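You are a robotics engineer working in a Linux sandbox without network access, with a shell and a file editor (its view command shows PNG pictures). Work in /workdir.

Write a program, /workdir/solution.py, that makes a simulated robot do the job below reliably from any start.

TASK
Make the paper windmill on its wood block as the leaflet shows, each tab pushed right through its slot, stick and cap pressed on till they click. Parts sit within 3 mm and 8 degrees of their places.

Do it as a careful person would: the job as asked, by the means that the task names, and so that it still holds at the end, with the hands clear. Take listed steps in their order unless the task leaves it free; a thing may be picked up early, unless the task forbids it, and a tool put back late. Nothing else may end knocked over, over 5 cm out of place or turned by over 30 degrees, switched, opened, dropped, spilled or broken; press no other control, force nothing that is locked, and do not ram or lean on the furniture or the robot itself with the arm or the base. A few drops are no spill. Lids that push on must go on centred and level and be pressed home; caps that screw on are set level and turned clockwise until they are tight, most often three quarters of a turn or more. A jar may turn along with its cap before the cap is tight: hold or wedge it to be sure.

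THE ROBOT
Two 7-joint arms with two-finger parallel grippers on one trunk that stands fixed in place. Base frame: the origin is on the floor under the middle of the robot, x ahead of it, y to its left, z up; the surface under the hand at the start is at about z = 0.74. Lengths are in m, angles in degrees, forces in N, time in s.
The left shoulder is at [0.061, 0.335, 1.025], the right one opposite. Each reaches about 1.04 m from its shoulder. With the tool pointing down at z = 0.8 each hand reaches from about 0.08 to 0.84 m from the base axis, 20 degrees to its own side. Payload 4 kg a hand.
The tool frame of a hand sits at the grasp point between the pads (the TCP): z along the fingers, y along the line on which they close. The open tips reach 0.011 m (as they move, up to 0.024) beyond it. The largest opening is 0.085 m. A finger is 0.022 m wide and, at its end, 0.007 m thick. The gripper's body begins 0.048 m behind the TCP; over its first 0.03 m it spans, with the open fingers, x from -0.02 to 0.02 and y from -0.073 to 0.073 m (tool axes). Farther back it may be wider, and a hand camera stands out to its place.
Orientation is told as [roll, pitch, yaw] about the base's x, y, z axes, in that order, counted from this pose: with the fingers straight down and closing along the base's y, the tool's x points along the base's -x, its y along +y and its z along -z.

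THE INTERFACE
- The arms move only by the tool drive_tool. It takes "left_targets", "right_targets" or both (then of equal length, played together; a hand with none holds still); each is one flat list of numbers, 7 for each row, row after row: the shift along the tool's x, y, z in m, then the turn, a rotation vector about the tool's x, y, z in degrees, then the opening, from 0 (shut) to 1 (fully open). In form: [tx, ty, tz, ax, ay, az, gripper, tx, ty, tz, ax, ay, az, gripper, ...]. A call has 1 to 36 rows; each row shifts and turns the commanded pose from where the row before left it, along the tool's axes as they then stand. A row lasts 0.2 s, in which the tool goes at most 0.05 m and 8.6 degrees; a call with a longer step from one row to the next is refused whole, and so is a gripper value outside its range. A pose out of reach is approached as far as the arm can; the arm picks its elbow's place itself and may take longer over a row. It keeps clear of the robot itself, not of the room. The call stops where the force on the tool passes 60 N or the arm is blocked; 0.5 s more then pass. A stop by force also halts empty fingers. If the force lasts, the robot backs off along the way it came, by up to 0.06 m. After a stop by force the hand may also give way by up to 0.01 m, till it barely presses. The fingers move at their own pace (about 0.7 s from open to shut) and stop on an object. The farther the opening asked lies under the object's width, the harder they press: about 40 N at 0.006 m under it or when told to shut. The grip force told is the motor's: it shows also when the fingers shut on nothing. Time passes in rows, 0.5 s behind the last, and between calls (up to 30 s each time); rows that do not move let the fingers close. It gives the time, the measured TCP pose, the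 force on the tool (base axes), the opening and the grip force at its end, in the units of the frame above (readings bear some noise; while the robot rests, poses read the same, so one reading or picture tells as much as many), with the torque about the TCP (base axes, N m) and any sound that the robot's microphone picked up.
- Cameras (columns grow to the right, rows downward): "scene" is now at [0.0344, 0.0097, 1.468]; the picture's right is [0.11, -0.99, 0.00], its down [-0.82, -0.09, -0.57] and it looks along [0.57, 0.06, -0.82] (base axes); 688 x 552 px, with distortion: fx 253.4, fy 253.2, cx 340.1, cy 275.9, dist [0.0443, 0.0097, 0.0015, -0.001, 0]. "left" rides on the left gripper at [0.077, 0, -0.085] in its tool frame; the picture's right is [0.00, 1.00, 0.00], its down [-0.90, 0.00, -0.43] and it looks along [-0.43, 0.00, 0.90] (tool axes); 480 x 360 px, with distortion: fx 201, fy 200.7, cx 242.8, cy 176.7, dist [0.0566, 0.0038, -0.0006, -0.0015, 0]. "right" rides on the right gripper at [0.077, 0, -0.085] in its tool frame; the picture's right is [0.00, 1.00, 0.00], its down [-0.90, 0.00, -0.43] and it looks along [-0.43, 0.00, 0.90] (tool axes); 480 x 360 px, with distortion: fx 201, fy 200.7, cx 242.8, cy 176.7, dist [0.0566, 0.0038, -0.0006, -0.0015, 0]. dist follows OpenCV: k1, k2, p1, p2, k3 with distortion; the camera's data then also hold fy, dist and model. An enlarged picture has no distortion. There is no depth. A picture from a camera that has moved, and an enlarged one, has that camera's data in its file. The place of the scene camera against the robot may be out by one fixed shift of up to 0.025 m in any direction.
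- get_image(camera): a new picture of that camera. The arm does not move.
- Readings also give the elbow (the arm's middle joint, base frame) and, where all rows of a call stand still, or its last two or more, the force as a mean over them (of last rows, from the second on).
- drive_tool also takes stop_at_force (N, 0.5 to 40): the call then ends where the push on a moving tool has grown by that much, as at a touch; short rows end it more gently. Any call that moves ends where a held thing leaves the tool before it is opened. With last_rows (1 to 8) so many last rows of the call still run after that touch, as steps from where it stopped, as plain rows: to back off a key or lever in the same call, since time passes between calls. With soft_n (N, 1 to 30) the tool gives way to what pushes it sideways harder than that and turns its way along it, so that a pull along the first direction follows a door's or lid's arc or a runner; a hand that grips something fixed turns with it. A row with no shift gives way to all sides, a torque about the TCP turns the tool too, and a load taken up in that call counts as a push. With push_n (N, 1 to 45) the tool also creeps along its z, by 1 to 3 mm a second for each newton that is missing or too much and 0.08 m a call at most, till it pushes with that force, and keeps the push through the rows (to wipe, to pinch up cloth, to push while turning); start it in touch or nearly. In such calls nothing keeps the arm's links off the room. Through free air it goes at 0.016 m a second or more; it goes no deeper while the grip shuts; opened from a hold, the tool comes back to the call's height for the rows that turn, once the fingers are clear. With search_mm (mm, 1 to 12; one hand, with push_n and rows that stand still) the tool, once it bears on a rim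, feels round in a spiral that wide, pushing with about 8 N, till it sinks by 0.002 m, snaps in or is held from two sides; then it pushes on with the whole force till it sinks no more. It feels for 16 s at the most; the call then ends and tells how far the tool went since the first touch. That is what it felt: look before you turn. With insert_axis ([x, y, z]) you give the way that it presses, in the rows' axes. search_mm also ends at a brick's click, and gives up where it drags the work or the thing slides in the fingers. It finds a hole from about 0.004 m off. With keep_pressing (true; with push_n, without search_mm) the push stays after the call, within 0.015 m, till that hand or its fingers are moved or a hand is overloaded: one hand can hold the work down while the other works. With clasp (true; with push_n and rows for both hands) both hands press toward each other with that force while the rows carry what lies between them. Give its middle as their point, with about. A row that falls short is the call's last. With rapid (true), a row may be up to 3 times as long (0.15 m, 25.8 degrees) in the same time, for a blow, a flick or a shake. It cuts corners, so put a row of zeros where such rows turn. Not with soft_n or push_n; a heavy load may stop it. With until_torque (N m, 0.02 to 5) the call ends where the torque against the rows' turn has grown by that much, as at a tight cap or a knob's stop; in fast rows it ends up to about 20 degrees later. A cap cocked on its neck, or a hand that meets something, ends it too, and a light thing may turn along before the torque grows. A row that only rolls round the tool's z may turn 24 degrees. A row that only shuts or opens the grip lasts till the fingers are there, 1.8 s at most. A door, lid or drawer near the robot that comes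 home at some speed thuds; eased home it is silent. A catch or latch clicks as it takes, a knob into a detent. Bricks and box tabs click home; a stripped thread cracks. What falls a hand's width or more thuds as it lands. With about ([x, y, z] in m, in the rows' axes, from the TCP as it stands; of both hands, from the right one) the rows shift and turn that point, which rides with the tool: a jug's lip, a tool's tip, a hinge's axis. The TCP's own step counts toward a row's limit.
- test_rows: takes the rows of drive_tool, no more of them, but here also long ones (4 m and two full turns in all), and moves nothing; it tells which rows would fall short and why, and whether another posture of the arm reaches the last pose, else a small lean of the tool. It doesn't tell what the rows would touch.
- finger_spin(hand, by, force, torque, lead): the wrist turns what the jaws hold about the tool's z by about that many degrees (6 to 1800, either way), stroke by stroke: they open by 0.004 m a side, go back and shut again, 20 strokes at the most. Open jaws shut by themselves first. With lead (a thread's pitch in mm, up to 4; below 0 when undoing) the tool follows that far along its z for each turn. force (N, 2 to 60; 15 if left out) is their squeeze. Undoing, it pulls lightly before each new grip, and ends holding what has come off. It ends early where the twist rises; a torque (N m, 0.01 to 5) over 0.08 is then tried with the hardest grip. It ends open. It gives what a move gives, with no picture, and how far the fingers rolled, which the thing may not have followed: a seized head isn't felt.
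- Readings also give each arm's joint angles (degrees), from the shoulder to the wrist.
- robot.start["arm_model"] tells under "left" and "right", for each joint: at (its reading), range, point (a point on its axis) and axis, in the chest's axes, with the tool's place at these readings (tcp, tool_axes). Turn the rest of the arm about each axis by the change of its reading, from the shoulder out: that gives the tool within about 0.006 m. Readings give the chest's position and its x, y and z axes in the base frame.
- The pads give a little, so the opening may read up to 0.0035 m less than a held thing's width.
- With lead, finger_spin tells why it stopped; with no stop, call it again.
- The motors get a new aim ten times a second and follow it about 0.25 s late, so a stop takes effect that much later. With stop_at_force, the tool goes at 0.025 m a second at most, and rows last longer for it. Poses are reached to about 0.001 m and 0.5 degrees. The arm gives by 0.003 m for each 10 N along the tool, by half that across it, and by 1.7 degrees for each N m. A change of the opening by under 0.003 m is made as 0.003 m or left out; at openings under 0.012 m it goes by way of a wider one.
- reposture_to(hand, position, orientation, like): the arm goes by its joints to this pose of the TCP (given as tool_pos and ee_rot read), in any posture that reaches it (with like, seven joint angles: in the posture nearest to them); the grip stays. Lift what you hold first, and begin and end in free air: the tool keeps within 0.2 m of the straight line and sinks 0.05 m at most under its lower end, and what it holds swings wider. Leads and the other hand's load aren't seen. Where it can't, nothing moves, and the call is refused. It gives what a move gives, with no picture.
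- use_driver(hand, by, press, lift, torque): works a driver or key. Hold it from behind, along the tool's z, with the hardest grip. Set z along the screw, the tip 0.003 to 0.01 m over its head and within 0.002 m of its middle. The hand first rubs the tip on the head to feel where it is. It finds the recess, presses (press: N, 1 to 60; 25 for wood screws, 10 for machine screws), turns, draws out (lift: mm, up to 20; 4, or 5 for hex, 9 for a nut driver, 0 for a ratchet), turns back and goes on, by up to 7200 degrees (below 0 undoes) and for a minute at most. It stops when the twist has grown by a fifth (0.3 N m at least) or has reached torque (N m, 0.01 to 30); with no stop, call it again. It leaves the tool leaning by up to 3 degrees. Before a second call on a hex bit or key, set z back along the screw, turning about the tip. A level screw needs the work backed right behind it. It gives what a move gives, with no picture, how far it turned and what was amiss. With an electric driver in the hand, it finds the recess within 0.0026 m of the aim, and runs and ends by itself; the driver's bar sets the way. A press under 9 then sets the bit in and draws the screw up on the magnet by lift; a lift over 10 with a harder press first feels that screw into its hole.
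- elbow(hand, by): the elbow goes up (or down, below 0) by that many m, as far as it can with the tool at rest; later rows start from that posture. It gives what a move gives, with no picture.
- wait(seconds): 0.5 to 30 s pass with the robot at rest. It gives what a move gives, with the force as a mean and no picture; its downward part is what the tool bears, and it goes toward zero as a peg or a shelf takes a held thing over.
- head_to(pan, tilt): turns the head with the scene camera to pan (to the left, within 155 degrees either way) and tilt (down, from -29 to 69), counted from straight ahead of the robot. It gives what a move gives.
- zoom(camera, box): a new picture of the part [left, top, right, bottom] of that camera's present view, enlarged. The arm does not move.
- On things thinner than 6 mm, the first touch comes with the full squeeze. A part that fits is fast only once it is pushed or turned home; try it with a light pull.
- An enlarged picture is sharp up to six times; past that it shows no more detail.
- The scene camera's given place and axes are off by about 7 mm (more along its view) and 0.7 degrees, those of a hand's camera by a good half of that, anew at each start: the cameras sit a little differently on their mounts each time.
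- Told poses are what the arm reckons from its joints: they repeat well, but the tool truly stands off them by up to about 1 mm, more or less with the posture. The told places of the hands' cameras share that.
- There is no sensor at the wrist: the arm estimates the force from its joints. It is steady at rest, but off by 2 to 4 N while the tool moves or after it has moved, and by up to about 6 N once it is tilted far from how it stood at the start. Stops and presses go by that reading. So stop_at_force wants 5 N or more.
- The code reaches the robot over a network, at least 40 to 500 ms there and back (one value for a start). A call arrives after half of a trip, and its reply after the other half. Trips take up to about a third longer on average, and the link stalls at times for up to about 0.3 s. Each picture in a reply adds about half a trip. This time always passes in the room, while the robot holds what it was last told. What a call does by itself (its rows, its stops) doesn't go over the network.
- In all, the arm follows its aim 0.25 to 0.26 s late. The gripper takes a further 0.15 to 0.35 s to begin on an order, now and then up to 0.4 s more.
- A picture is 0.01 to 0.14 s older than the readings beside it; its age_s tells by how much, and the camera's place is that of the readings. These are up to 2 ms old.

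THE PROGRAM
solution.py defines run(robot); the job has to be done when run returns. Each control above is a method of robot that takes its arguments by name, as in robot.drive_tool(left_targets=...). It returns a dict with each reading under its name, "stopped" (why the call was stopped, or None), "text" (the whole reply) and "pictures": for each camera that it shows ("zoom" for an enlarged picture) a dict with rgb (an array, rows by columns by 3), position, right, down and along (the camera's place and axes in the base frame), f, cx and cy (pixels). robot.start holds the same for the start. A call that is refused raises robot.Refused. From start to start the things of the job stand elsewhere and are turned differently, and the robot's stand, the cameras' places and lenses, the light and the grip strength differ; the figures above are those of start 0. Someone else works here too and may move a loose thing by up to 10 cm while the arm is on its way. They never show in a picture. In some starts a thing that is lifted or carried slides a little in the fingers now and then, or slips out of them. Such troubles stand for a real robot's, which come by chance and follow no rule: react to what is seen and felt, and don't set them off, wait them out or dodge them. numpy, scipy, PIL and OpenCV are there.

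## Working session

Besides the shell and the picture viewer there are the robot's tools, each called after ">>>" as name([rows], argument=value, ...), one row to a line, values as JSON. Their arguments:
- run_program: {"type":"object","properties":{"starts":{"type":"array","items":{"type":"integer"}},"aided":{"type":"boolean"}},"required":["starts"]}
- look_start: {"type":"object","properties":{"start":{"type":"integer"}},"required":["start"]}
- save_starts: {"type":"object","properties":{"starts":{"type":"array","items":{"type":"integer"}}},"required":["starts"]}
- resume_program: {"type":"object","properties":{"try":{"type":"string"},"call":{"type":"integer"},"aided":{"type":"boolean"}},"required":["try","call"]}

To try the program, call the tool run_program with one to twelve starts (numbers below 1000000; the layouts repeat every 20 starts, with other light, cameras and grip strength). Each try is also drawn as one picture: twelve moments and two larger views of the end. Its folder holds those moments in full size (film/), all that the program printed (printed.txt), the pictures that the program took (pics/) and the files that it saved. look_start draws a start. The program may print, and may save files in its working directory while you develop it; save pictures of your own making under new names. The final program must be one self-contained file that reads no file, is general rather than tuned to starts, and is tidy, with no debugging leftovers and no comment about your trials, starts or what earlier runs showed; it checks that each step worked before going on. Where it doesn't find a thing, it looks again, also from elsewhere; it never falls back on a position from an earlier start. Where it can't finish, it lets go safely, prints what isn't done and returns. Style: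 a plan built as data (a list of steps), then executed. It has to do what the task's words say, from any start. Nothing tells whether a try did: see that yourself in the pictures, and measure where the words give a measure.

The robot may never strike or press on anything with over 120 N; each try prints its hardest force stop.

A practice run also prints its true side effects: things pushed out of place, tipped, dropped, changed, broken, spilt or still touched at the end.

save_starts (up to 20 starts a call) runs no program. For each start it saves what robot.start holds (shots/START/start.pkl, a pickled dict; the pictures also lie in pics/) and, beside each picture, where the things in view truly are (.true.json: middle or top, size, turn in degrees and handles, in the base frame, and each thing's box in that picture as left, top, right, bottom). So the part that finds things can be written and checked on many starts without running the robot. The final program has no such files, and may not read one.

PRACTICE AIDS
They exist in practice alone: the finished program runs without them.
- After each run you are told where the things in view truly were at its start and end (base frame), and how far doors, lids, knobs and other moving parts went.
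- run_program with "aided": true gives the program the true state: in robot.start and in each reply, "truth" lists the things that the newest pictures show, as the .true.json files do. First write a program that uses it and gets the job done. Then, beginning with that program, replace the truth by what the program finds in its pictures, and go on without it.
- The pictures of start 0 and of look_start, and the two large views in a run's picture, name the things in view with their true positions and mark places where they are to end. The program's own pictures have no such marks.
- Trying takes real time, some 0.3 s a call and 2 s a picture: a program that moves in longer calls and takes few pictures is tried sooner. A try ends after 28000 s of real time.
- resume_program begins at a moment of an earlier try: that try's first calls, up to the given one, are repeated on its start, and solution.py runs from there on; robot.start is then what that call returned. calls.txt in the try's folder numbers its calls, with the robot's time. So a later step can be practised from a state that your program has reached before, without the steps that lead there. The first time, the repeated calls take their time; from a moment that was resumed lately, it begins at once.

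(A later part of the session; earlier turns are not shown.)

```bash
cd /workdir && ls src dev && wc -l src/*.py && cat dev/final.sh && cat src/f_fold.py
```

```text
dev:
base.py
dbg.py
e1.py
e2.py
e3.py
e4.py
e5.py
e6.py
e7.py
e8.py
e9.py
ed.py
fake.py
final.sh
kin.py
lib.py
lint.py
mk.sh
mont.py
show.py
t1.py
t2.py
vis.py
x1.py
x10.py
x11.py
x12.py
x2.py
x3.py
x4.py
x5.py
x6.py
x7.py
x8.py
x9.py

src:
a_head.py
b_core.py
c_vision.py
d_job.py
e_card.py
f_fold.py
z_plan.py
   15 src/a_head.py
  520 src/b_core.py
  346 src/c_vision.py
  442 src/d_job.py
  127 src/e_card.py
  304 src/f_fold.py
   69 src/z_plan.py
 1823 total
#!/bin/bash
# final.sh -> solution.py without any debug lines
cd /workdir
cat src/*.py | grep -vE '^\s*(note\(|hinges\(|job\.now = )' > solution.py
python3 dev/lint.py solution.py; python3 -c "compile(open('/workdir/solution.py').read(),'s','exec')"
grep -nE 'note\(|hinges\(|truth|job\.now' solution.py; wc -l solution.py


# ---------------------------------------------------------------- turning the card on the pin

# Each vane is folded while its cut points this way.
STATION = -70.0
# How the left hand holds the card down: its lean, its force, and how far it stands from the pin towards the station.
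# While the card is turned, folded vanes must pass under that hand; while one is folded, its tab must pass by it.
Hold = namedtuple("Hold", "lean force forward")
FOR_TURNING, FOR_FOLDING = Hold(30.0, 10.0, -2.0), Hold(40.0, 22.0, -3.0)


def clamp_pose(job, hold):
    """The left fingers on the card either side of the pin, leaning back to leave the way to the slot free."""
    rot = attitude(STATION + 180, hold.lean, 0)
    return Pose(job.card.origin + hold.forward * heading(STATION) - 11 * rot[:, 0], rot, 9.0)


def stand_by(job):
    """The left hand beside the card, out of the right camera's way."""
    job.left.travel(shifted(clamp_pose(job, FOR_FOLDING), heading(STATION + 180) * 110 + UP * 90), job.clear_height)


def hold_down(job, hold):
    """Press the card onto the bead; half folded, it would tip over if it were left alone."""
    hand, clamp = job.left, clamp_pose(job, hold)
    if hand.pressing and job.hold == hold:
        return
    if hand.pressing:
        hand.ease_off()
        hand.go(clamp, clamp, turn=2.5)
    else:
        stand_by(job)
        hand.brace_for(drawn_back(clamp, 50), clamp, clamp_pose(job, FOR_FOLDING))
        hand.go(drawn_back(clamp, 50), step=30, turn=4)
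        hand.settle(drawn_back(clamp, 3))
    job.hold = hold
    hand.press(hold.force)
    note("clamp", hand.pose.tip - clamp.tip, hand.reading("wrist_force"), hand.width, hand.angles.round(), hand.joints.steadiness(hand.angles))
    if not hand.pressing:
        raise Failed("the left hand did not get the card pressed down")


def let_up(job):
    if job.left.pressing:
        job.left.ease_off()
        job.left.go(drawn_back(opened(job.left.pose, 13), 3), drawn_back(opened(job.left.pose, 13), 45), step=8)
    stand_by(job)


def measure_card(job):
    """The right hand learns how its camera sits, and where the card lies."""
    let_up(job)
    let_handle_go(job)
    attitudes = [attitude(-85, 40, 180), attitude(-110, 25, 135), attitude(-100, 10, 45), attitude(-70, 30, 90)]
    hub = calibrate(job.right, job.card, attitudes, -np.inf)
    job.shade = np.sign(strips_seen(job.right.look(hub.origin, 100), hub, 5))
    job.hub = hub._replace(origin=hub.origin - UP * 0.5)
    note("hub", job.hub.origin - job.card.origin, facing(job.hub) - facing(job.card), job.right.mount, job.shade)


def see_hub(job):
    """Measure the card with the right hand's camera, from the posture in which that hand folds."""
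    hand, middle = job.right, job.hub.origin + 15 * heading(STATION)
    pose = hand.viewpoint(middle, attitude(STATION, 30, 90), 60.0)
    _, down, along = hand.eye(pose)[1].T
    hand.travel(shifted(pose, -220 * unit(along - 0.15 * down)), middle[2] + 70)
    view = hand.look(middle, 100)
    wheel = insist(find_wheel(view, job.hub, job.shade), "the card on the pin")
    job.hub = level_frame(wheel.origin, facing(wheel))
    job.card = job.card._replace(axes=job.hub.axes)
    return view, wheel


def see_vane(job, number):
    view, wheel = see_hub(job)
    return view, quarter_turned(wheel, number)


def hold_level(job, number, seen=None):
    """Hold the card for folding, and see a vane. A hold off the bead's middle tips it, so it moves to the side that is up."""
    for _ in range(3):
        if seen is not None:
            rise = np.degrees(seen[1].axes[2, 0])
            if -0.8 < rise < 2.4:
                break
            job.forward = np.clip(job.forward + np.clip(1.4 * (rise - 1.2), -2, 3), -1.5, 4.5)
            note("level", rise, job.forward)
        hold_down(job, FOR_FOLDING._replace(forward=FOR_FOLDING.forward + job.forward))
        seen = see_vane(job, number)
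    return seen


def push_round(job, by):
    """Turn the card by pushing the edge of a strip with the shut fingers."""
    hand = job.right
    number = round(wrap(-110 - by / 2 - facing(job.hub)) / 90) % 4
    u, v, normal = (112, -27.5, -45) if by > 0 else (105, -1, 90) if number in job.creased else (107, 32.5, 45)

    def pusher(angle, clear=0.0):
        frame = level_frame(job.hub.origin, facing(job.hub) + 90 * number + angle)
        azimuth = facing(frame) + wrap(normal - 90, 180)
        return Pose(within(frame, *(vec(u, v) + (11 + clear) * polar(normal)), -6.5), attitude(azimuth, 12, 90), 0.0)

    hand.travel(shifted(pusher(0, 8), UP * 14), job.hub.origin[2] + 60)
    hand.go(pusher(0, 8), step=8)
    hand.go(*(pusher(angle) for angle in np.linspace(0, by, int(abs(by) / 6) + 2)), pusher(by), pusher(by, 8), step=8)
    job.hub = level_frame(job.hub.origin, facing(job.hub) + by / 2)
    hand.go(shifted(hand.pose, UP * 65), step=25)


def turn_card(job, azimuth):
    """Turn the card until its first vane points that way."""
    for _ in range(8):
        see_hub(job)
        by = wrap(azimuth - facing(job.hub))
        note("to turn", by)
        if abs(by) < 4:
            return
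        push_round(job, np.clip(by, -100, 100))
    raise Failed("the card did not turn as far as it should")


# ---------------------------------------------------------------- folding

# The ends of the pads are rounded, so they hold a fold as if they were this much farther apart.
PAD_ROUNDING = 1.7
# Angles of the vane, of its tip and of the hand, on the way to the slot and on into it.
TO_THE_SLOT = [(48, 153, 31), (54, 157, 28), (60, 158, 24), (66, 157.5, 22)]
INTO_THE_SLOT = [(69, 156, 20), (72, 154.5, 18), (75, 153.5, 16), (78, 153, 15), (80, 153, 14), (82, 153, 13)]
# From these angles of the vane on, its tab is right through the slot, and so tight in it that it does not creep back.
THROUGH_ANGLE, WEDGED_ANGLE = 77.0, 82.5


def jaws(vane, corner, gap, tilt, finger, v=15.0):
    """The hand astride a fold, with the end of one pad (finger -1 is the inner, 1 the outer) at corner = (u, z)."""
    u, z = corner - finger * gap / 2 * polar(-tilt)
    return Pose(within(vane, u, v, z), attitude(facing(vane), tilt, 90), gap)


def jaws_round(vane, vane_angle, tip_angle, tilt, width):
    """The hand that holds the vane and its tip at these angles: the inner pad's end on the tip, the outer pad on the vane."""
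    along, off, closing = polar(vane_angle + tip_angle), polar(vane_angle + tip_angle - 90), polar(-tilt)
    span = width + PAD_ROUNDING
    if vane_angle <= 90 - tilt:
        reach = (span - CARD_THICK + CARD_THICK / 2 * off @ closing) / -(along @ closing)
    else:
        outside = polar(vane_angle - 90)
        reach = (CARD_THICK / 2 * (1 - off @ outside) - span * closing @ outside) / (along @ outside)
    return jaws(vane, ridge_of(vane_angle) + reach * along + CARD_THICK / 2 * off + PAD_ROUNDING / 2 * closing, width, tilt, -1)


def from_outside(vane, v, *corners):
    return [jaws(vane, np.array(corner), 60, 35, 1, v) for corner in corners]


def crease_tip(job, vane):
    """Bend up the tip of a vane that is still flat and stiff, from below with the outer finger."""
    hand, hinge = job.right, vec(VANE_HINGE + VANE_LENGTH, 5)
    hand.go(*from_outside(vane, 15, (140, 40), (137, -14)), step=25)
    hand.go(*from_outside(vane, 15, (122, -14), (121.5, -1.5), *(hinge + 50 * polar(t) - 14 * polar(55) for t in (20, 35, 55)),
                          *(hinge + 36 * polar(t) for t in (75, 95, 115, 125))), step=7)
    hinges(job, "A")
    hand.go(*from_outside(vane, 15, *(hinge + 36 * polar(t) for t in (100, 75))), step=10)


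def crease_tip_again(job, vane):
    """Smooth out a vane whose creases have gone wrong, and hold it down with one finger while the other bends up its tip."""
    hand = job.right
    hand.go(*(jaws(vane, vec(u, z), 0, 30, 0, 30) for u, z in ((35, 105), (35, 60), (72, 4), (112, 4), (112, 75))), step=8)
    hinges(job, "flat")
    hand.go(*(jaws(vane, vec(u, z), 55, 35, -1) for u, z in ((100, 80), (100, 80), (76, 35), (75, 2))), step=8)
    hinges(job, "down")
    hand.go(*(jaws(vane, vec(75, 2), gap, tilt, -1) for gap, tilt in ((10, 35), (10, 35), (10, -14), (10, -14))), step=3, turn=4)
    hinges(job, "pinched")
    hand.go(*[jaws(vane, vec(72, 12), 35, 35, -1)] * 2, step=5, turn=5)
    hinges(job, "let go")


def crease_vane(job, vane):
    """Bend up the vane from below; the hand moves aside for it, so that the raised tab passes by the gripper's body."""
    hand, hinge = job.right, vec(VANE_HINGE, 0)
    hand.go(*from_outside(vane, 25, (94, 10)), *from_outside(vane, 36, (83, -7)), step=10)
    hand.go(*from_outside(vane, 36, (72, -7), (69, 0), *(hinge + 32 * polar(t) - 12 * polar(55) for t in (30, 55)),
                          *(hinge + 21 * polar(t) for t in (75, 99))), step=6)
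    hinges(job, "B")
    hand.go(*from_outside(vane, 36, (65, 17), (95, 25), (95, 65)), step=14)
    hinges(job, "C-")


def tuck(job, vane):
    """Roll the tip inwards between the jaws until its tab clicks into the slot."""
    hand, before = job.right, job.link.clicks
    hand.go(*(jaws(vane, vec(u, z), 60, 35, -1) for u, z in ((85, 90), (80, 55))), step=14)
    hand.go(*(jaws(vane, vec(u, z), gap, 35, -1) for u, z, gap in ((72, 55, 45), (45, 55, 45), (33, 45, 45), (30, 35, 45), (35, 29, 35))),
            jaws_round(vane, 44, 135, 35, 24), *[jaws_round(vane, 44, 147, 33, 14)] * 3, step=6)
    hinges(job, "C")
    width = hand.width
    for shapes in (TO_THE_SLOT, *([shape] for shape in INTO_THE_SLOT)):
        poses = [jaws_round(vane, *shape, width)._replace(gap=hand.gap) for shape in shapes]
        hand.go(*poses, poses[-1], step=2.5)
        hinges(job, (shapes[-1], width))
        if job.link.clicks > before:
            break
    clear = opened(hand.pose, 34)
    hand.go(clear, clear, clear, shifted(clear, -50 * clear.rot[:, 2] + 8 * vane.axes[:, 0]), step=12)
    if job.link.clicks == before:
        raise Failed("the tab did not click into its slot")


def seat(job, vane, depth):
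    """Push the ridge towards the hub with the shut fingertips, which drives the tab on."""
    def tips(u, z):
        return jaws(vane, vec(u, z), 0, 45, 0, 22)

    # The push runs down towards the bead, so that it does not tip the card.
    hand, end = job.right, tips(depth, 32.5 - 0.35 * (53 - depth))
    hand.travel(tips(70, 62))
    hand.go(*[tips(68, 39)] * 2, tips(62, 35.6), step=12)
    hand.go(end, end, end, step=2)
    hinges(job, "seat %.1f" % depth)
    note("   at", relative(vane, job.right.pose.tip), job.right.reading("wrist_force") @ vane.axes, job.left.reading("wrist_force"))
    # The fingers ease off and leave along their own length, so as not to drag the ridge with them.
    eased = shifted(hand.pose, hand.pose.tip - end.tip)
    hand.go(eased, drawn_back(eased, 14), shifted(drawn_back(eased, 14), UP * 22), step=8)


def wedge(job, number):
    """Drive a tab on until it is tight."""
    for depth in (40, 38, 36, 35):
        seat(job, quarter_turned(job.hub, number), depth)
        seen = see_vane(job, number)
        angle = fold_angle(*seen)
        hinges(job, "seen %.1f" % angle)
        if angle == 0:
            raise Failed("the tab has come out of its slot")
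        if angle >= WEDGED_ANGLE:
            return
        hold_level(job, number, seen)
    if angle < THROUGH_ANGLE:
        raise Failed("the tab did not go right through its slot")


def fold_vane(job, number):
    """Bring a vane to the station, fold it, and drive its tab right through the slot."""
    job.now = number
    hold_down(job, FOR_TURNING)
    turn_card(job, STATION - 90 * number)
    seen = hold_level(job, number)
    if not fold_angle(*seen):
        if not stands_creased(*seen):
            vane, again = quarter_turned(job.hub, number), number in job.creased
            job.creased.add(number)
            (crease_tip_again if again else crease_tip)(job, vane)
            crease_vane(job, vane)
            if not stands_creased(*see_vane(job, number)):
                raise Failed("the creases did not take")
        tuck(job, quarter_turned(job.hub, number))
    wedge(job, number)


# ---------------------------------------------------------------- finishing

def loose_tabs(angles, least=THROUGH_ANGLE - 2):
    note("angles", angles)
    return np.flatnonzero(angles < least).tolist()


def true_up(job):
    """Turn the wheel to stand as on the leaflet, and fold again any vane whose tab has worked loose."""
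    for least in (WEDGED_ANGLE - 3, THROUGH_ANGLE - 2, THROUGH_ANGLE - 2):
        let_up(job)
        turn_card(job, facing(job.board) - 45)
        loose = loose_tabs(fold_angles(*see_hub(job)), least)
        if not loose:
            return
        for number in loose:
            fold_vane(job, number)
    raise Failed("the tabs do not stay in their slots")


def see_wheel(job):
    """Look straight down on the folded wheel, whose middle is where the pin now stands."""
    view = job.look_down(job.left, job.card.origin, attitude(PLACING_AZIMUTH, LEAN), 100, 230)
    job.card = insist(find_wheel(view, job.card, job.shade), "the wheel")
    job.pin = at_height(job.card.origin, job.pin[2])
    return view


def press_cap(job):
    press_home(job, job.pin + UP * (CAP_REST + 1 + CAP.height), attitude(PLACING_AZIMUTH, LEAN), "the cap")


def check_windmill(job):
    """See that the cap and the tabs are in place and the wheel stands as it should, and take the hands away."""
    view = see_wheel(job)
    if loose_tabs(fold_angles(view, job.card)):
        raise Failed("a tab is out of its slot")
    if not on_pin(job, view, CAP, CAP_REST):
        raise Failed("the cap is not on the pin")
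    let_up(job)
    if abs(wrap(facing(job.board) - 45 - facing(job.card))) > 5:
        turn_card(job, facing(job.board) - 45)
    job.right.travel(PARKED, job.clear_height)
```

```bash
cd /workdir && cat src/a_head.py src/b_core.py src/z_plan.py
```

```text
"""Build the paper windmill on its wood block, in the order of the leaflet.

Lengths are in millimetres, angles in degrees and forces in newtons, in the robot's base frame unless said otherwise.
"""
import re
from collections import namedtuple
from functools import lru_cache
from itertools import product

import cv2
import numpy as np
from scipy import ndimage
from scipy.optimize import least_squares, minimize
from scipy.spatial.transform import Rotation


# ---------------------------------------------------------------- geometry

UP = np.array([0.0, 0.0, 1.0])
DOWNWARD = np.diag([-1.0, 1.0, -1.0])

# A hand's pose: the point midway between the fingertips, the tool's axes as columns, and the opening.
Pose = namedtuple("Pose", "tip rot gap")
# A thing's place: a point of it and its axes as columns.
Frame = namedtuple("Frame", "origin axes")
Box = namedtuple("Box", "frame half")


class Failed(Exception):
    """A step did not work."""


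def vec(*values):
    return np.array(values, float)


def unit(v):
    return v / np.linalg.norm(v)


def polar(angle):
    return vec(np.cos(np.radians(angle)), np.sin(np.radians(angle)))


def heading(azimuth):
    return np.append(polar(azimuth), 0.0)


def azimuth_of(v):
    return np.degrees(np.arctan2(v[1], v[0]))


def wrap(angle, period=360.0):
    return (angle + period / 2) % period - period / 2


def turned(rotvec):
    return Rotation.from_rotvec(rotvec, degrees=True).as_matrix()


def rotvec_of(matrix):
    return Rotation.from_matrix(matrix).as_rotvec(degrees=True)


def flat(v):
    return vec(v[0], v[1], 0.0)


def at_height(v, z):
    return vec(v[0], v[1], z)


def attitude(azimuth, lean, camera=180.0):
    """Tool axes of a hand whose wrist leans towards `azimuth`; its camera is `camera` degrees round from there."""
    return turned(heading(azimuth + 90) * lean) @ turned(UP * (azimuth + camera + 180)) @ DOWNWARD


def swing_and_twist(rot):
    """Split tool axes into the lean from the vertical and the roll of the wrist."""
    axis = np.cross(UP, -rot[:, 2])
    size = np.linalg.norm(axis)
    swing = axis / max(size, 1e-9) * np.degrees(np.arctan2(size, -rot[2, 2]))
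    return swing, azimuth_of((turned(-swing) @ rot @ DOWNWARD)[:, 0])


def between(a, b, count, laps=0):
    """`count` even steps from pose a to pose b; the wrist rolls the short way plus so many full laps."""
    (swing0, twist0), (swing1, twist1) = swing_and_twist(a.rot), swing_and_twist(b.rot)
    roll = wrap(twist1 - twist0) + 360 * laps
    return [Pose(a.tip + s * (b.tip - a.tip),
                 turned(swing0 + s * (swing1 - swing0)) @ turned(UP * (twist0 + s * roll)) @ DOWNWARD,
                 a.gap + s * (b.gap - a.gap)) for s in np.arange(1, count + 1) / count]


def subdivided(start, poses, step, turn, laps=0):
    """The poses with enough in between that none is over `step` mm and `turn` degrees from the one before."""
    fine = []
    for before, after in zip([start, *poses], poses):
        probe = [before, *between(before, after, 12, laps)]
        need = max(max(np.linalg.norm(b.tip - a.tip) / step, np.linalg.norm(tcp_of(b) - tcp_of(a)) / 47,
                       np.linalg.norm(rotvec_of(a.rot.T @ b.rot)) / turn) for a, b in zip(probe, probe[1:]))
        fine += between(before, after, max(1, int(np.ceil(12 * need - 0.02))), laps)
    return fine


def finger_reach(gap):
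    """How far the fingertips stand beyond the TCP."""
    return np.sqrt(57.15 ** 2 - (gap / 2 - 5.2) ** 2) - 32.6


def tcp_of(pose):
    return pose.tip - pose.rot[:, 2] * finger_reach(pose.gap)


def shifted(pose, by):
    return pose._replace(tip=pose.tip + by)


def drawn_back(pose, by):
    return shifted(pose, -by * pose.rot[:, 2])


def opened(pose, gap):
    """The same hand with another opening."""
    return Pose(tcp_of(pose) + pose.rot[:, 2] * finger_reach(gap), pose.rot, gap)


def level_frame(origin, azimuth):
    return Frame(origin, turned(UP * azimuth))


def within(frame, u, v, z=0.0):
    return frame.origin + frame.axes @ vec(u, v, z)


def relative(frame, points):
    return (points - frame.origin) @ frame.axes


def facing(frame):
    return azimuth_of(frame.axes[:, 0])


def carried(thing, before, after):
    """Where a held thing is once the hand has gone from one pose to another."""
    turn = after.rot @ before.rot.T
    return Frame(after.tip + turn @ (thing.origin - before.tip), turn @ thing.axes)


def carrying(pose, thing, goal):
    """The pose that brings a thing, held in the given pose, to `goal`."""
    turn = goal.axes @ thing.axes.T
    return Pose(goal.origin + turn @ (pose.tip - thing.origin), turn @ pose.rot, pose.gap)


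def outline(pose):
    """Points on the surface of the fingers, the gripper's body and its camera."""
    finger = [(0, 0), (7, 0), (0, 6), (13, 7), (0, 13), (13, 14), (0, 21), (13, 22), (0, 30), (16, 32), (30, 44), (42, 62)]
    points = [(x, side * (pose.gap / 2 + out), -back) for side in (-1, 1) for x in (-11, -4, 4, 11) for out, back in finger]
    points += product((-20, 20), np.linspace(-73, 73, 9), (-72, -88, -102))
    points += [(*42 * polar(angle), -back) for angle in range(0, 360, 30) for back in range(102, 320, 24)]
    points += product((-55, 65, 82, 100), (-22, 0, 22), (-104, -125, -145))
    return pose.tip + np.array(points) @ pose.rot.T


def clearance(pose, boxes):
    """The least distance from the hand to any of the boxes; below 0 where they overlap."""
    points, least = outline(pose), np.inf
    for box in boxes:
        beyond = np.abs(relative(box.frame, points)) - box.half
        least = min(least, (np.linalg.norm(np.maximum(beyond, 0), axis=1) + np.minimum(beyond.max(1), 0)).min())
    return least


# ---------------------------------------------------------------- the robot

class View:
    """A picture with the place of its camera; `mount` corrects that place by a shift and a turn in tool axes."""

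    def __init__(self, picture, tool=np.eye(3), mount=np.zeros(6)):
        self.picture, self.tool, self.mount = picture, tool, mount
        self.rgb = picture["rgb"]
        self.origin = 1000 * np.asarray(picture["position"]) + tool @ mount[:3]
        self.axes = turned(tool @ mount[3:]) @ np.column_stack([picture[k] for k in ("right", "down", "along")])
        self.matrix = np.array([[picture["f"], 0, picture["cx"]],
                                [0, picture.get("fy", picture["f"]), picture["cy"]], [0, 0, 1.0]])
        self.lens = np.asarray(picture.get("dist", np.zeros(5)), float)

    def remounted(self, mount):
        return View(self.picture, self.tool, mount)

    def project(self, points):
        local = (np.asarray(points) - self.origin) @ self.axes
        x, y = (local[..., i] / np.maximum(local[..., 2], 1e-3) for i in (0, 1))
        k1, k2, p1, p2, k3 = self.lens
        r2 = x * x + y * y
        radial = 1 + r2 * (k1 + r2 * (k2 + r2 * k3))
        bent = np.stack([x * radial + 2 * p1 * x * y + p2 * (r2 + 2 * x * x),
                         y * radial + 2 * p2 * x * y + p1 * (r2 + 2 * y * y)], -1)
        return bent * np.diag(self.matrix)[:2] + self.matrix[:2, 2]

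    def towards(self, point, z):
        """Where the line of sight through `point` meets the level z."""
        sight = point - self.origin
        return self.origin + sight * (z - self.origin[2]) / sight[2]

    def plan(self, centre, half, grain, axes=np.eye(3)):
        return Plan(self, centre, half, grain, axes)


class Plan:
    """A picture redrawn to scale on a plane: columns run along axes[:, 0], rows along axes[:, 1]."""

    def __init__(self, view, centre, half, grain, axes):
        self.centre, self.grain, self.axes = centre, grain, axes
        self.middle = np.round(np.broadcast_to(half, 2) / grain).astype(int)
        self.x, self.y = np.meshgrid(*(np.arange(-n, n + 1) * grain for n in self.middle))
        pixels = view.project(centre + self.x[..., None] * axes[:, 0] + self.y[..., None] * axes[:, 1])
        pixels = np.clip(pixels, -10, 1e4).astype(np.float32)
        self.rgb = cv2.remap(view.rgb.astype(np.float32), pixels, None, cv2.INTER_LINEAR, borderMode=cv2.BORDER_REPLICATE)
        self.seen = ((pixels >= 0) & (pixels <= np.array(view.rgb.shape[1::-1]) - 1)).all(-1)

    def point(self, column, row):
        return self.centre + self.axes[:, :2] @ ((vec(column, row) - self.middle) * self.grain)


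class Link:
    """The robot's controls, with its latest readings and the clicks it has heard."""

    def __init__(self, robot):
        self.robot, self.readings, self.clicks = robot, dict(robot.start), 0

    def call(self, control, **arguments):
        try:
            reply = getattr(self.robot, control)(**arguments)
        except self.robot.Refused as refusal:
            raise Failed(f"{control} was refused: {refusal}") from None
        self.readings.update(reply)
        heard = " ".join(line for line in reply["text"].splitlines() if line.startswith("heard"))
        self.clicks += heard.count("click") + heard.count("snap")
        return reply


STEADY_ENOUGH = 0.16


class Joints:
    """Kinematics of one arm, to foresee how well it follows a path."""

    def __init__(self, start, side):
        model, chest = start["arm_model"][side], np.array(start["chest position"])
        self.home, self.limits = np.array(model["at"]), np.array(model["range"])
        self.points, self.axes = 1000 * (np.array(model["point"]) + chest), np.array(model["axis"])
        self.tcp, self.rot = 1000 * (np.array(model["tcp"]) + chest), np.array(model["tool_axes"]).T
        self.left_bound = np.inf

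    def forward(self, angles):
        rot, shift, points, axes = np.eye(3), np.zeros(3), [], []
        for point, axis, turn in zip(self.points, self.axes, turned(self.axes * (angles - self.home)[:, None])):
            points.append(rot @ point + shift)
            axes.append(rot @ axis)
            shift, rot = shift + rot @ (point - turn @ point), rot @ turn
        return rot @ self.tcp + shift, rot @ self.rot, np.array(points), np.array(axes)

    def jacobian(self, angles):
        tcp, _, points, axes = self.forward(angles)
        return np.r_[np.cross(axes, tcp - points).T / 300, axes.T]

    def steadiness(self, angles):
        """How far a posture is from a straight wrist or another singular one, in which the arm neither moves nor feels well."""
        return min(np.linalg.svd(self.jacobian(angles), compute_uv=False)[-1], abs(angles[5]) / 140)

    def swings(self, angles, pose):
        """Other postures for the same pose, with the elbow swung either way; the nearest come first."""
        sides = []
        for sign in (1, -1):
            track, way = [angles], sign * np.linalg.svd(self.jacobian(angles))[2][-1]
            for _ in range(16):
                spare = np.linalg.svd(self.jacobian(track[-1]))[2][-1]
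                way = spare * np.sign(spare @ way)
                track += self.follow(track[-1] + 9 * way, [pose])
            sides.append(track[1:])
        return [posture for pair in zip(*sides) for posture in pair]

    def room(self, angles):
        """How far, in degrees, a posture is from the joints' limits, a stretched elbow and the bound on the left."""
        to_limits = np.minimum(angles - self.limits[:, 0], self.limits[:, 1] - angles) - vec(10, 0, 10, 0, 15, 0, 10)
        return min(to_limits.min(), angles[3] - 15, self.room_on_left(angles) / 3)

    def room_on_left(self, angles):
        return self.left_bound - self.forward(angles)[2][3:, 1].max()

    def follow(self, angles, poses, elbow_up=False):
        """The joint angles at each of the poses, as they come with least motion; cut short at a pose out of reach."""
        track = []
        for pose in poses:
            goal = tcp_of(pose)
            for attempt in range(10):
                tcp, rot, points, axes = self.forward(angles)
                error = np.r_[(goal - tcp) / 300, np.radians(rotvec_of(pose.rot @ rot.T))]
                if attempt and np.linalg.norm(error) < 0.004:
                    break
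                jacobian = self.jacobian(angles)
                inverse = jacobian.T @ np.linalg.inv(jacobian @ jacobian.T + 1e-3 * np.eye(6))
                lift = np.r_[np.cross(axes[:3], points[3] - points[:3])[:, 2], 0, 0, 0, 0] / 1500 * (elbow_up and attempt == 0)
                angles = angles + np.clip(np.degrees(inverse @ (error - jacobian @ lift) + lift), -20, 20)
            else:
                break
            track.append(angles)
        return track

    def rooms_along(self, angles, poses, elbow_up=False):
        """The room at each of the poses; the way out of a tight start is not counted."""
        rooms = np.array([self.room(q) for q in self.follow(angles, poses, elbow_up)] + [-180.0] * len(poses))[:len(poses)]
        leaving = np.logical_and.accumulate(rooms[:-1] > self.room(angles) - 2)
        return np.r_[np.where(leaving, np.maximum(rooms[:-1], 20), rooms[:-1]), rooms[-1]]

    def posture(self, goal):
        """The plain elbow-up posture for a pose, or None where it is out of reach."""
        wrist = tcp_of(goal) - 310 * goal.rot[:, 2] - self.points[1]
        angles = vec(azimuth_of(wrist) * self.axes[0, 2], 25, 0, 85, 0, 70, 0)
        tcp, rot = self.forward(angles)[:2]
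        poses = between(Pose(tcp, rot, 85.0), goal, 10)
        track = self.follow(angles, poses, elbow_up=True)
        if len(track) < len(poses):
            return None
        plain = wrap(track[-1])
        flipped = wrap(plain * vec(1, 1, 1, 1, 1, -1, 1) + vec(0, 0, 0, 0, 180, 0, 180))
        return plain if self.room(plain) > min(10, self.room(flipped)) else flipped

    def ease(self, *poses):
        """The least room that the plain postures for these poses have."""
        postures = [self.posture(pose) for pose in poses]
        return min(-180.0 if q is None else self.room(q) for q in postures)


class Hand:
    """One arm with its gripper and camera."""

    def __init__(self, link, side):
        self.link, self.side = link, side
        self.mount = np.zeros(6)
        self.gap, self.taken_at, self.pressing = 85.0, None, False
        self.joints = Joints(link.robot.start, side)

    def reading(self, name):
        return np.array(self.link.readings[f"{self.side}_{name}"], float)

    @property
    def tcp(self):
        return 1000 * self.reading("tool_pos")

    @property
    def rot(self):
        return Rotation.from_euler("xyz", self.reading("ee_rot"), degrees=True).as_matrix() @ DOWNWARD

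    @property
    def angles(self):
        return self.reading("joint angles")

    @property
    def width(self):
        return 1000 * float(self.reading("grip_width"))

    @property
    def pose(self):
        return Pose(self.tcp + self.rot[:, 2] * finger_reach(self.gap), self.rot, self.gap)

    def move(self, *poses, step=45.0, turn=8.0, **options):
        """Drive through the poses in straight lines; returns why the move was stopped, or None."""
        ahead, self.pressing = subdivided(self.pose, poses, step, turn), False
        while ahead:
            rows, tcp, rot = [], self.tcp, self.rot
            for pose in ahead[:36]:
                rows += [*(rot.T @ (tcp_of(pose) - tcp) / 1000), *rotvec_of(rot.T @ pose.rot), pose.gap / 85]
                tcp, rot, self.gap = tcp_of(pose), pose.rot, pose.gap
            stopped = self.link.call("drive_tool", **{f"{self.side}_targets": [float(x) for x in rows]}, **options)["stopped"]
            # Fingers that were only touching something come off it with a stop that means nothing.
            brushed = stopped and self.taken_at is None and re.search(r"row (\d+).*held thing left", stopped)
            if stopped and not brushed:
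                return stopped
            ahead = ahead[int(brushed[1]) if brushed else 36:]
            ahead[:1] = subdivided(self.pose, ahead[:1], 47, 8.4)
        return None

    def go(self, *poses, **options):
        """Drive through the poses, which lie in free air."""
        stopped = self.move(*poses, **options)
        if stopped:
            raise Failed(f"the {self.side} hand was stopped on its way: {stopped}")

    def settle(self, goal):
        """Go to a pose nearby and come to rest there."""
        self.go(goal, goal)
        if not self.is_at(goal, 1.3):
            self.go(goal, goal)

    def feel(self, goal, force=12.0, step=1.0):
        """Creep towards `goal`; tells whether the hand touched something."""
        return self.move(goal, step=step, stop_at_force=force) is not None

    def bear_down(self, goal, step=1.0):
        """Go slowly to `goal`, which the arm's give makes a gentle push; returns how far the hand stays above it."""
        self.go(goal, goal, step=step)
        return self.pose.tip[2] - goal.tip[2]

    def press(self, force):
        """Press straight down, and go on pressing until this hand is moved."""
        reply = self.link.call("drive_tool", **{f"{self.side}_targets": ([0.0] * 6 + [self.gap / 85]) * 8},
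                               push_n=force, insert_axis=(-self.rot[2]).tolist())
        self.pressing = not reply["stopped"]

    def ease_off(self):
        self.press(1)
        self.pressing = False

    def grip(self, gap):
        self.link.call("drive_tool", **{f"{self.side}_targets": [0.0] * 6 + [gap / 85]})
        self.gap = gap

    def take(self, gap, width, what):
        """Shut the fingers on a thing of that width, and remember where it came from."""
        self.grip(gap)
        self.taken_at = self.pose
        if not self.holds(width):
            raise Failed(f"the fingers missed {what}")

    def holds(self, width):
        return abs(self.width - width) < 3.5

    def release(self, gap):
        self.grip(gap)
        self.taken_at = None

    def rise(self, by, step=12.0):
        self.go(shifted(self.pose, UP * by), step=step)

    def ways(self, start, goal):
        """Ways from pose to pose, the wrist rolling either way: direct, and with an empty hand also by way of the upright."""
        for laps in (0, 1, -1):
            yield subdivided(start, [goal], 45, 8, laps), 0
            half = between(start, goal, 2, laps)[0]
            out = flat(half.tip - self.joints.points[1])
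            upright = Pose(half.tip + unit(out) * (np.clip(np.linalg.norm(out), 400, 600) - np.linalg.norm(out)),
                           turned(-swing_and_twist(half.rot)[0]) @ half.rot, half.gap)
            roll = wrap(swing_and_twist(goal.rot)[1] - swing_and_twist(start.rot)[1]) + 360 * laps
            if abs(roll) < 350 and self.taken_at is None:
                yield subdivided(start, [upright, goal], 45, 8), 8

    def travel(self, goal, height=-np.inf):
        """Go up to `height`, across and down to `goal`, raising the elbow where the arm runs out of room."""
        if self.is_at(goal, 1.5) and self.gap == goal.gap:
            return
        up, over = (pose._replace(tip=at_height(pose.tip, max(height, pose.tip[2]))) for pose in (self.pose, goal))
        rise = subdivided(self.pose, [up], 45, 8) if height > self.pose.tip[2] + 2 else []
        sink = subdivided(over, [goal, goal], 45, 8)
        enough = np.clip(self.joints.ease(goal) - 5, -2, 8)
        ahead = max(((min(self.joints.rooms_along(self.angles, rise + way + sink, True).min(), 20) - len(way) / 4 - cost, rise + way + sink)
                     for way, cost in self.ways(up, over)), key=lambda rating: rating[0])[1]
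        raised = False
        while ahead:
            easy = np.logical_and.accumulate(self.joints.rooms_along(self.angles, ahead) > enough).sum()
            # The elbow may stray from its foreseen way, so near the bound the arm goes in short stretches.
            stretch = 6 if any(self.joints.room_on_left(q) < 80 for q in self.joints.follow(self.angles, ahead[:24])) else 20
            count = len(ahead) if easy == len(ahead) <= stretch + 4 else min(easy - 3, stretch)
            if count > 0:
                self.go(*ahead[:count], step=47, turn=8.4)
                ahead, raised = ahead[count:], False
            elif raised:
                break
            else:
                self.link.call("elbow", hand=self.side, by=0.2)
                raised = True
        if not self.is_at(goal):
            self.rearrange(goal, height)

    def is_at(self, pose, within_mm=4.0):
        turn = np.linalg.norm(rotvec_of(self.rot @ pose.rot.T))
        return np.linalg.norm(self.pose.tip - pose.tip) < within_mm and turn < within_mm / 2

    def rearrange(self, goal, height):
        """Go to `goal` by the joints, which gets the arm out of an awkward posture."""
        up, over = (pose._replace(tip=at_height(pose.tip, max(height + 50, pose.tip[2])), gap=self.gap) for pose in (self.pose, goal))
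        like = self.joints.posture(over)
        if like is None:
            raise Failed(f"a pose is out of the {self.side} hand's reach")
        self.move(up)
        self.reposture(over, like)
        self.move(goal, goal)
        if not self.is_at(goal):
            raise Failed(f"the {self.side} hand did not get to where it was sent")

    def reposture(self, pose, like):
        self.link.call("reposture_to", hand=self.side, position=(tcp_of(pose) / 1000).tolist(), like=like.tolist(),
                       orientation=Rotation.from_matrix(pose.rot @ DOWNWARD).as_euler("xyz", degrees=True).tolist())

    def brace_for(self, *poses):
        """Swing the elbow, if need be, so that the arm passes no singular posture on its way through these poses."""
        joints, ahead = self.joints, subdivided(self.pose, poses, 30, 4)

        def merit(angles):
            track = joints.follow(angles, ahead)
            if len(track) < len(ahead) or min(map(joints.room, track)) < 5:
                return 0.0
            return min(STEADY_ENOUGH, *map(joints.steadiness, track))

        present = self.angles
        best = max([present, *joints.swings(present, self.pose)], key=merit)
        note("brace", present, merit(present), best, merit(best))
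        if best is not present:
            self.reposture(self.pose, best)

    def snap(self):
        return View(self.link.call("get_image", camera=self.side)["pictures"][self.side], self.rot, self.mount)

    def look(self, centre, radius):
        """An enlarged picture of the ball of that radius round `centre`."""
        eye, axes = self.eye(self.pose)
        lens = self.link.robot.start["pictures"][self.side]
        local = (centre - eye) @ axes
        middle = local[:2] / local[2] * lens["f"] + vec(lens["cx"], lens["cy"])
        half = np.clip(lens["f"] * radius * np.linalg.norm(local) / local[2] ** 2, 30, 180) * vec(4 / 3, 1)
        middle = np.clip(middle, half, vec(480, 360) - half)
        box = np.round(np.r_[middle - half, middle + half]).astype(int).tolist()
        return View(self.link.call("zoom", camera=self.side, box=box)["pictures"]["zoom"], self.rot, self.mount)

    def eye(self, pose):
        """The place and axes of the camera with the hand in that pose."""
        axes = np.column_stack([(0, 1, 0), (-0.903, 0, -0.43), (-0.43, 0, 0.903)])
        return tcp_of(pose) + pose.rot @ (vec(77, 0, -85) + self.mount[:3]), pose.rot @ axes

    def viewpoint(self, eye, rot, gap=85.0):
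        """The pose with these tool axes that puts the camera at `eye`."""
        pose = Pose(np.zeros(3), rot, gap)
        return shifted(pose, eye - self.eye(pose)[0])


# ---------------------------------------------------------------- the plan

Step = namedtuple("Step", "what action arguments")
TRIES = 4

PLAN = [
    Step("find the card and the board", find_work, ()),
    Step("set the stick on the handle's pegs", set_stick, ()),
    Step("press the stick on", press_stick, ()),
    Step("find the pin", locate_pin, ()),
    Step("hold the handle down", hold_handle, ()),
    Step("put the first bead on the pin", thread_part, (BEAD, 0.0)),
    Step("let the handle go", let_handle_go, ()),
    Step("see that nothing lies on the card", clear_card, ()),
    Step("put the card on the pin", thread_card, ()),
    Step("feel that the handle lies in its pockets", hold_handle, ()),
    Step("see that the card lies on the bead", see_threaded_card, ()),
    Step("measure the card on the pin", measure_card, ()),
    *(Step(f"fold vane {number + 1} and push its tab through its slot", fold_vane, (number,)) for number in range(4)),
    Step("turn the wheel to stand as on the leaflet", true_up, ()),
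    Step("hold the handle down again", hold_handle, ()),
    Step("find the pin in the wheel", see_wheel, ()),
    Step("put the second bead on the pin", thread_part, (BEAD, BEAD_REST)),
    Step("put the cap on the pin", thread_part, (CAP, CAP_REST)),
    Step("press the cap on", press_cap, ()),
    Step("let the handle go again", let_handle_go, ()),
    Step("check the windmill", check_windmill, ()),
]


def let_go(job, hands):
    """Put back what these hands still hold, and lift them off the work."""
    for hand in hands:
        try:
            if hand.pressing:
                hand.ease_off()
            if hand.taken_at is not None and hand.width > hand.gap + 0.5:
                hand.travel(shifted(hand.taken_at, UP * 8), job.clear_height)
                hand.bear_down(shifted(hand.taken_at, UP * 1), 2)
            if hand.taken_at is not None:
                hand.release(hand.gap + 16)
                hand.go(drawn_back(hand.pose, 35), step=6)
            if job.board is not None and hand.pose.tip[2] < job.clear_height - 5:
                hand.rise(job.clear_height - hand.pose.tip[2], 20)
        except Failed as trouble:
            print(f"While letting go: {trouble}.")


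def perform(job, step):
    for _ in range(TRIES):
        try:
            step.action(job, *step.arguments)
            return True
        except Failed as trouble:
            print(f"Trying to {step.what}: {trouble}.")
            let_go(job, [hand for hand in (job.right, job.left) if not hand.pressing])
    return False


def run(robot):
    job = Job(robot)
    for index, step in enumerate(PLAN):
        if not perform(job, step):
            let_go(job, (job.right, job.left))
            print("Not done: " + "; ".join(left.what for left in PLAN[index:]) + ".")
            return
    print("The windmill is finished.")
```

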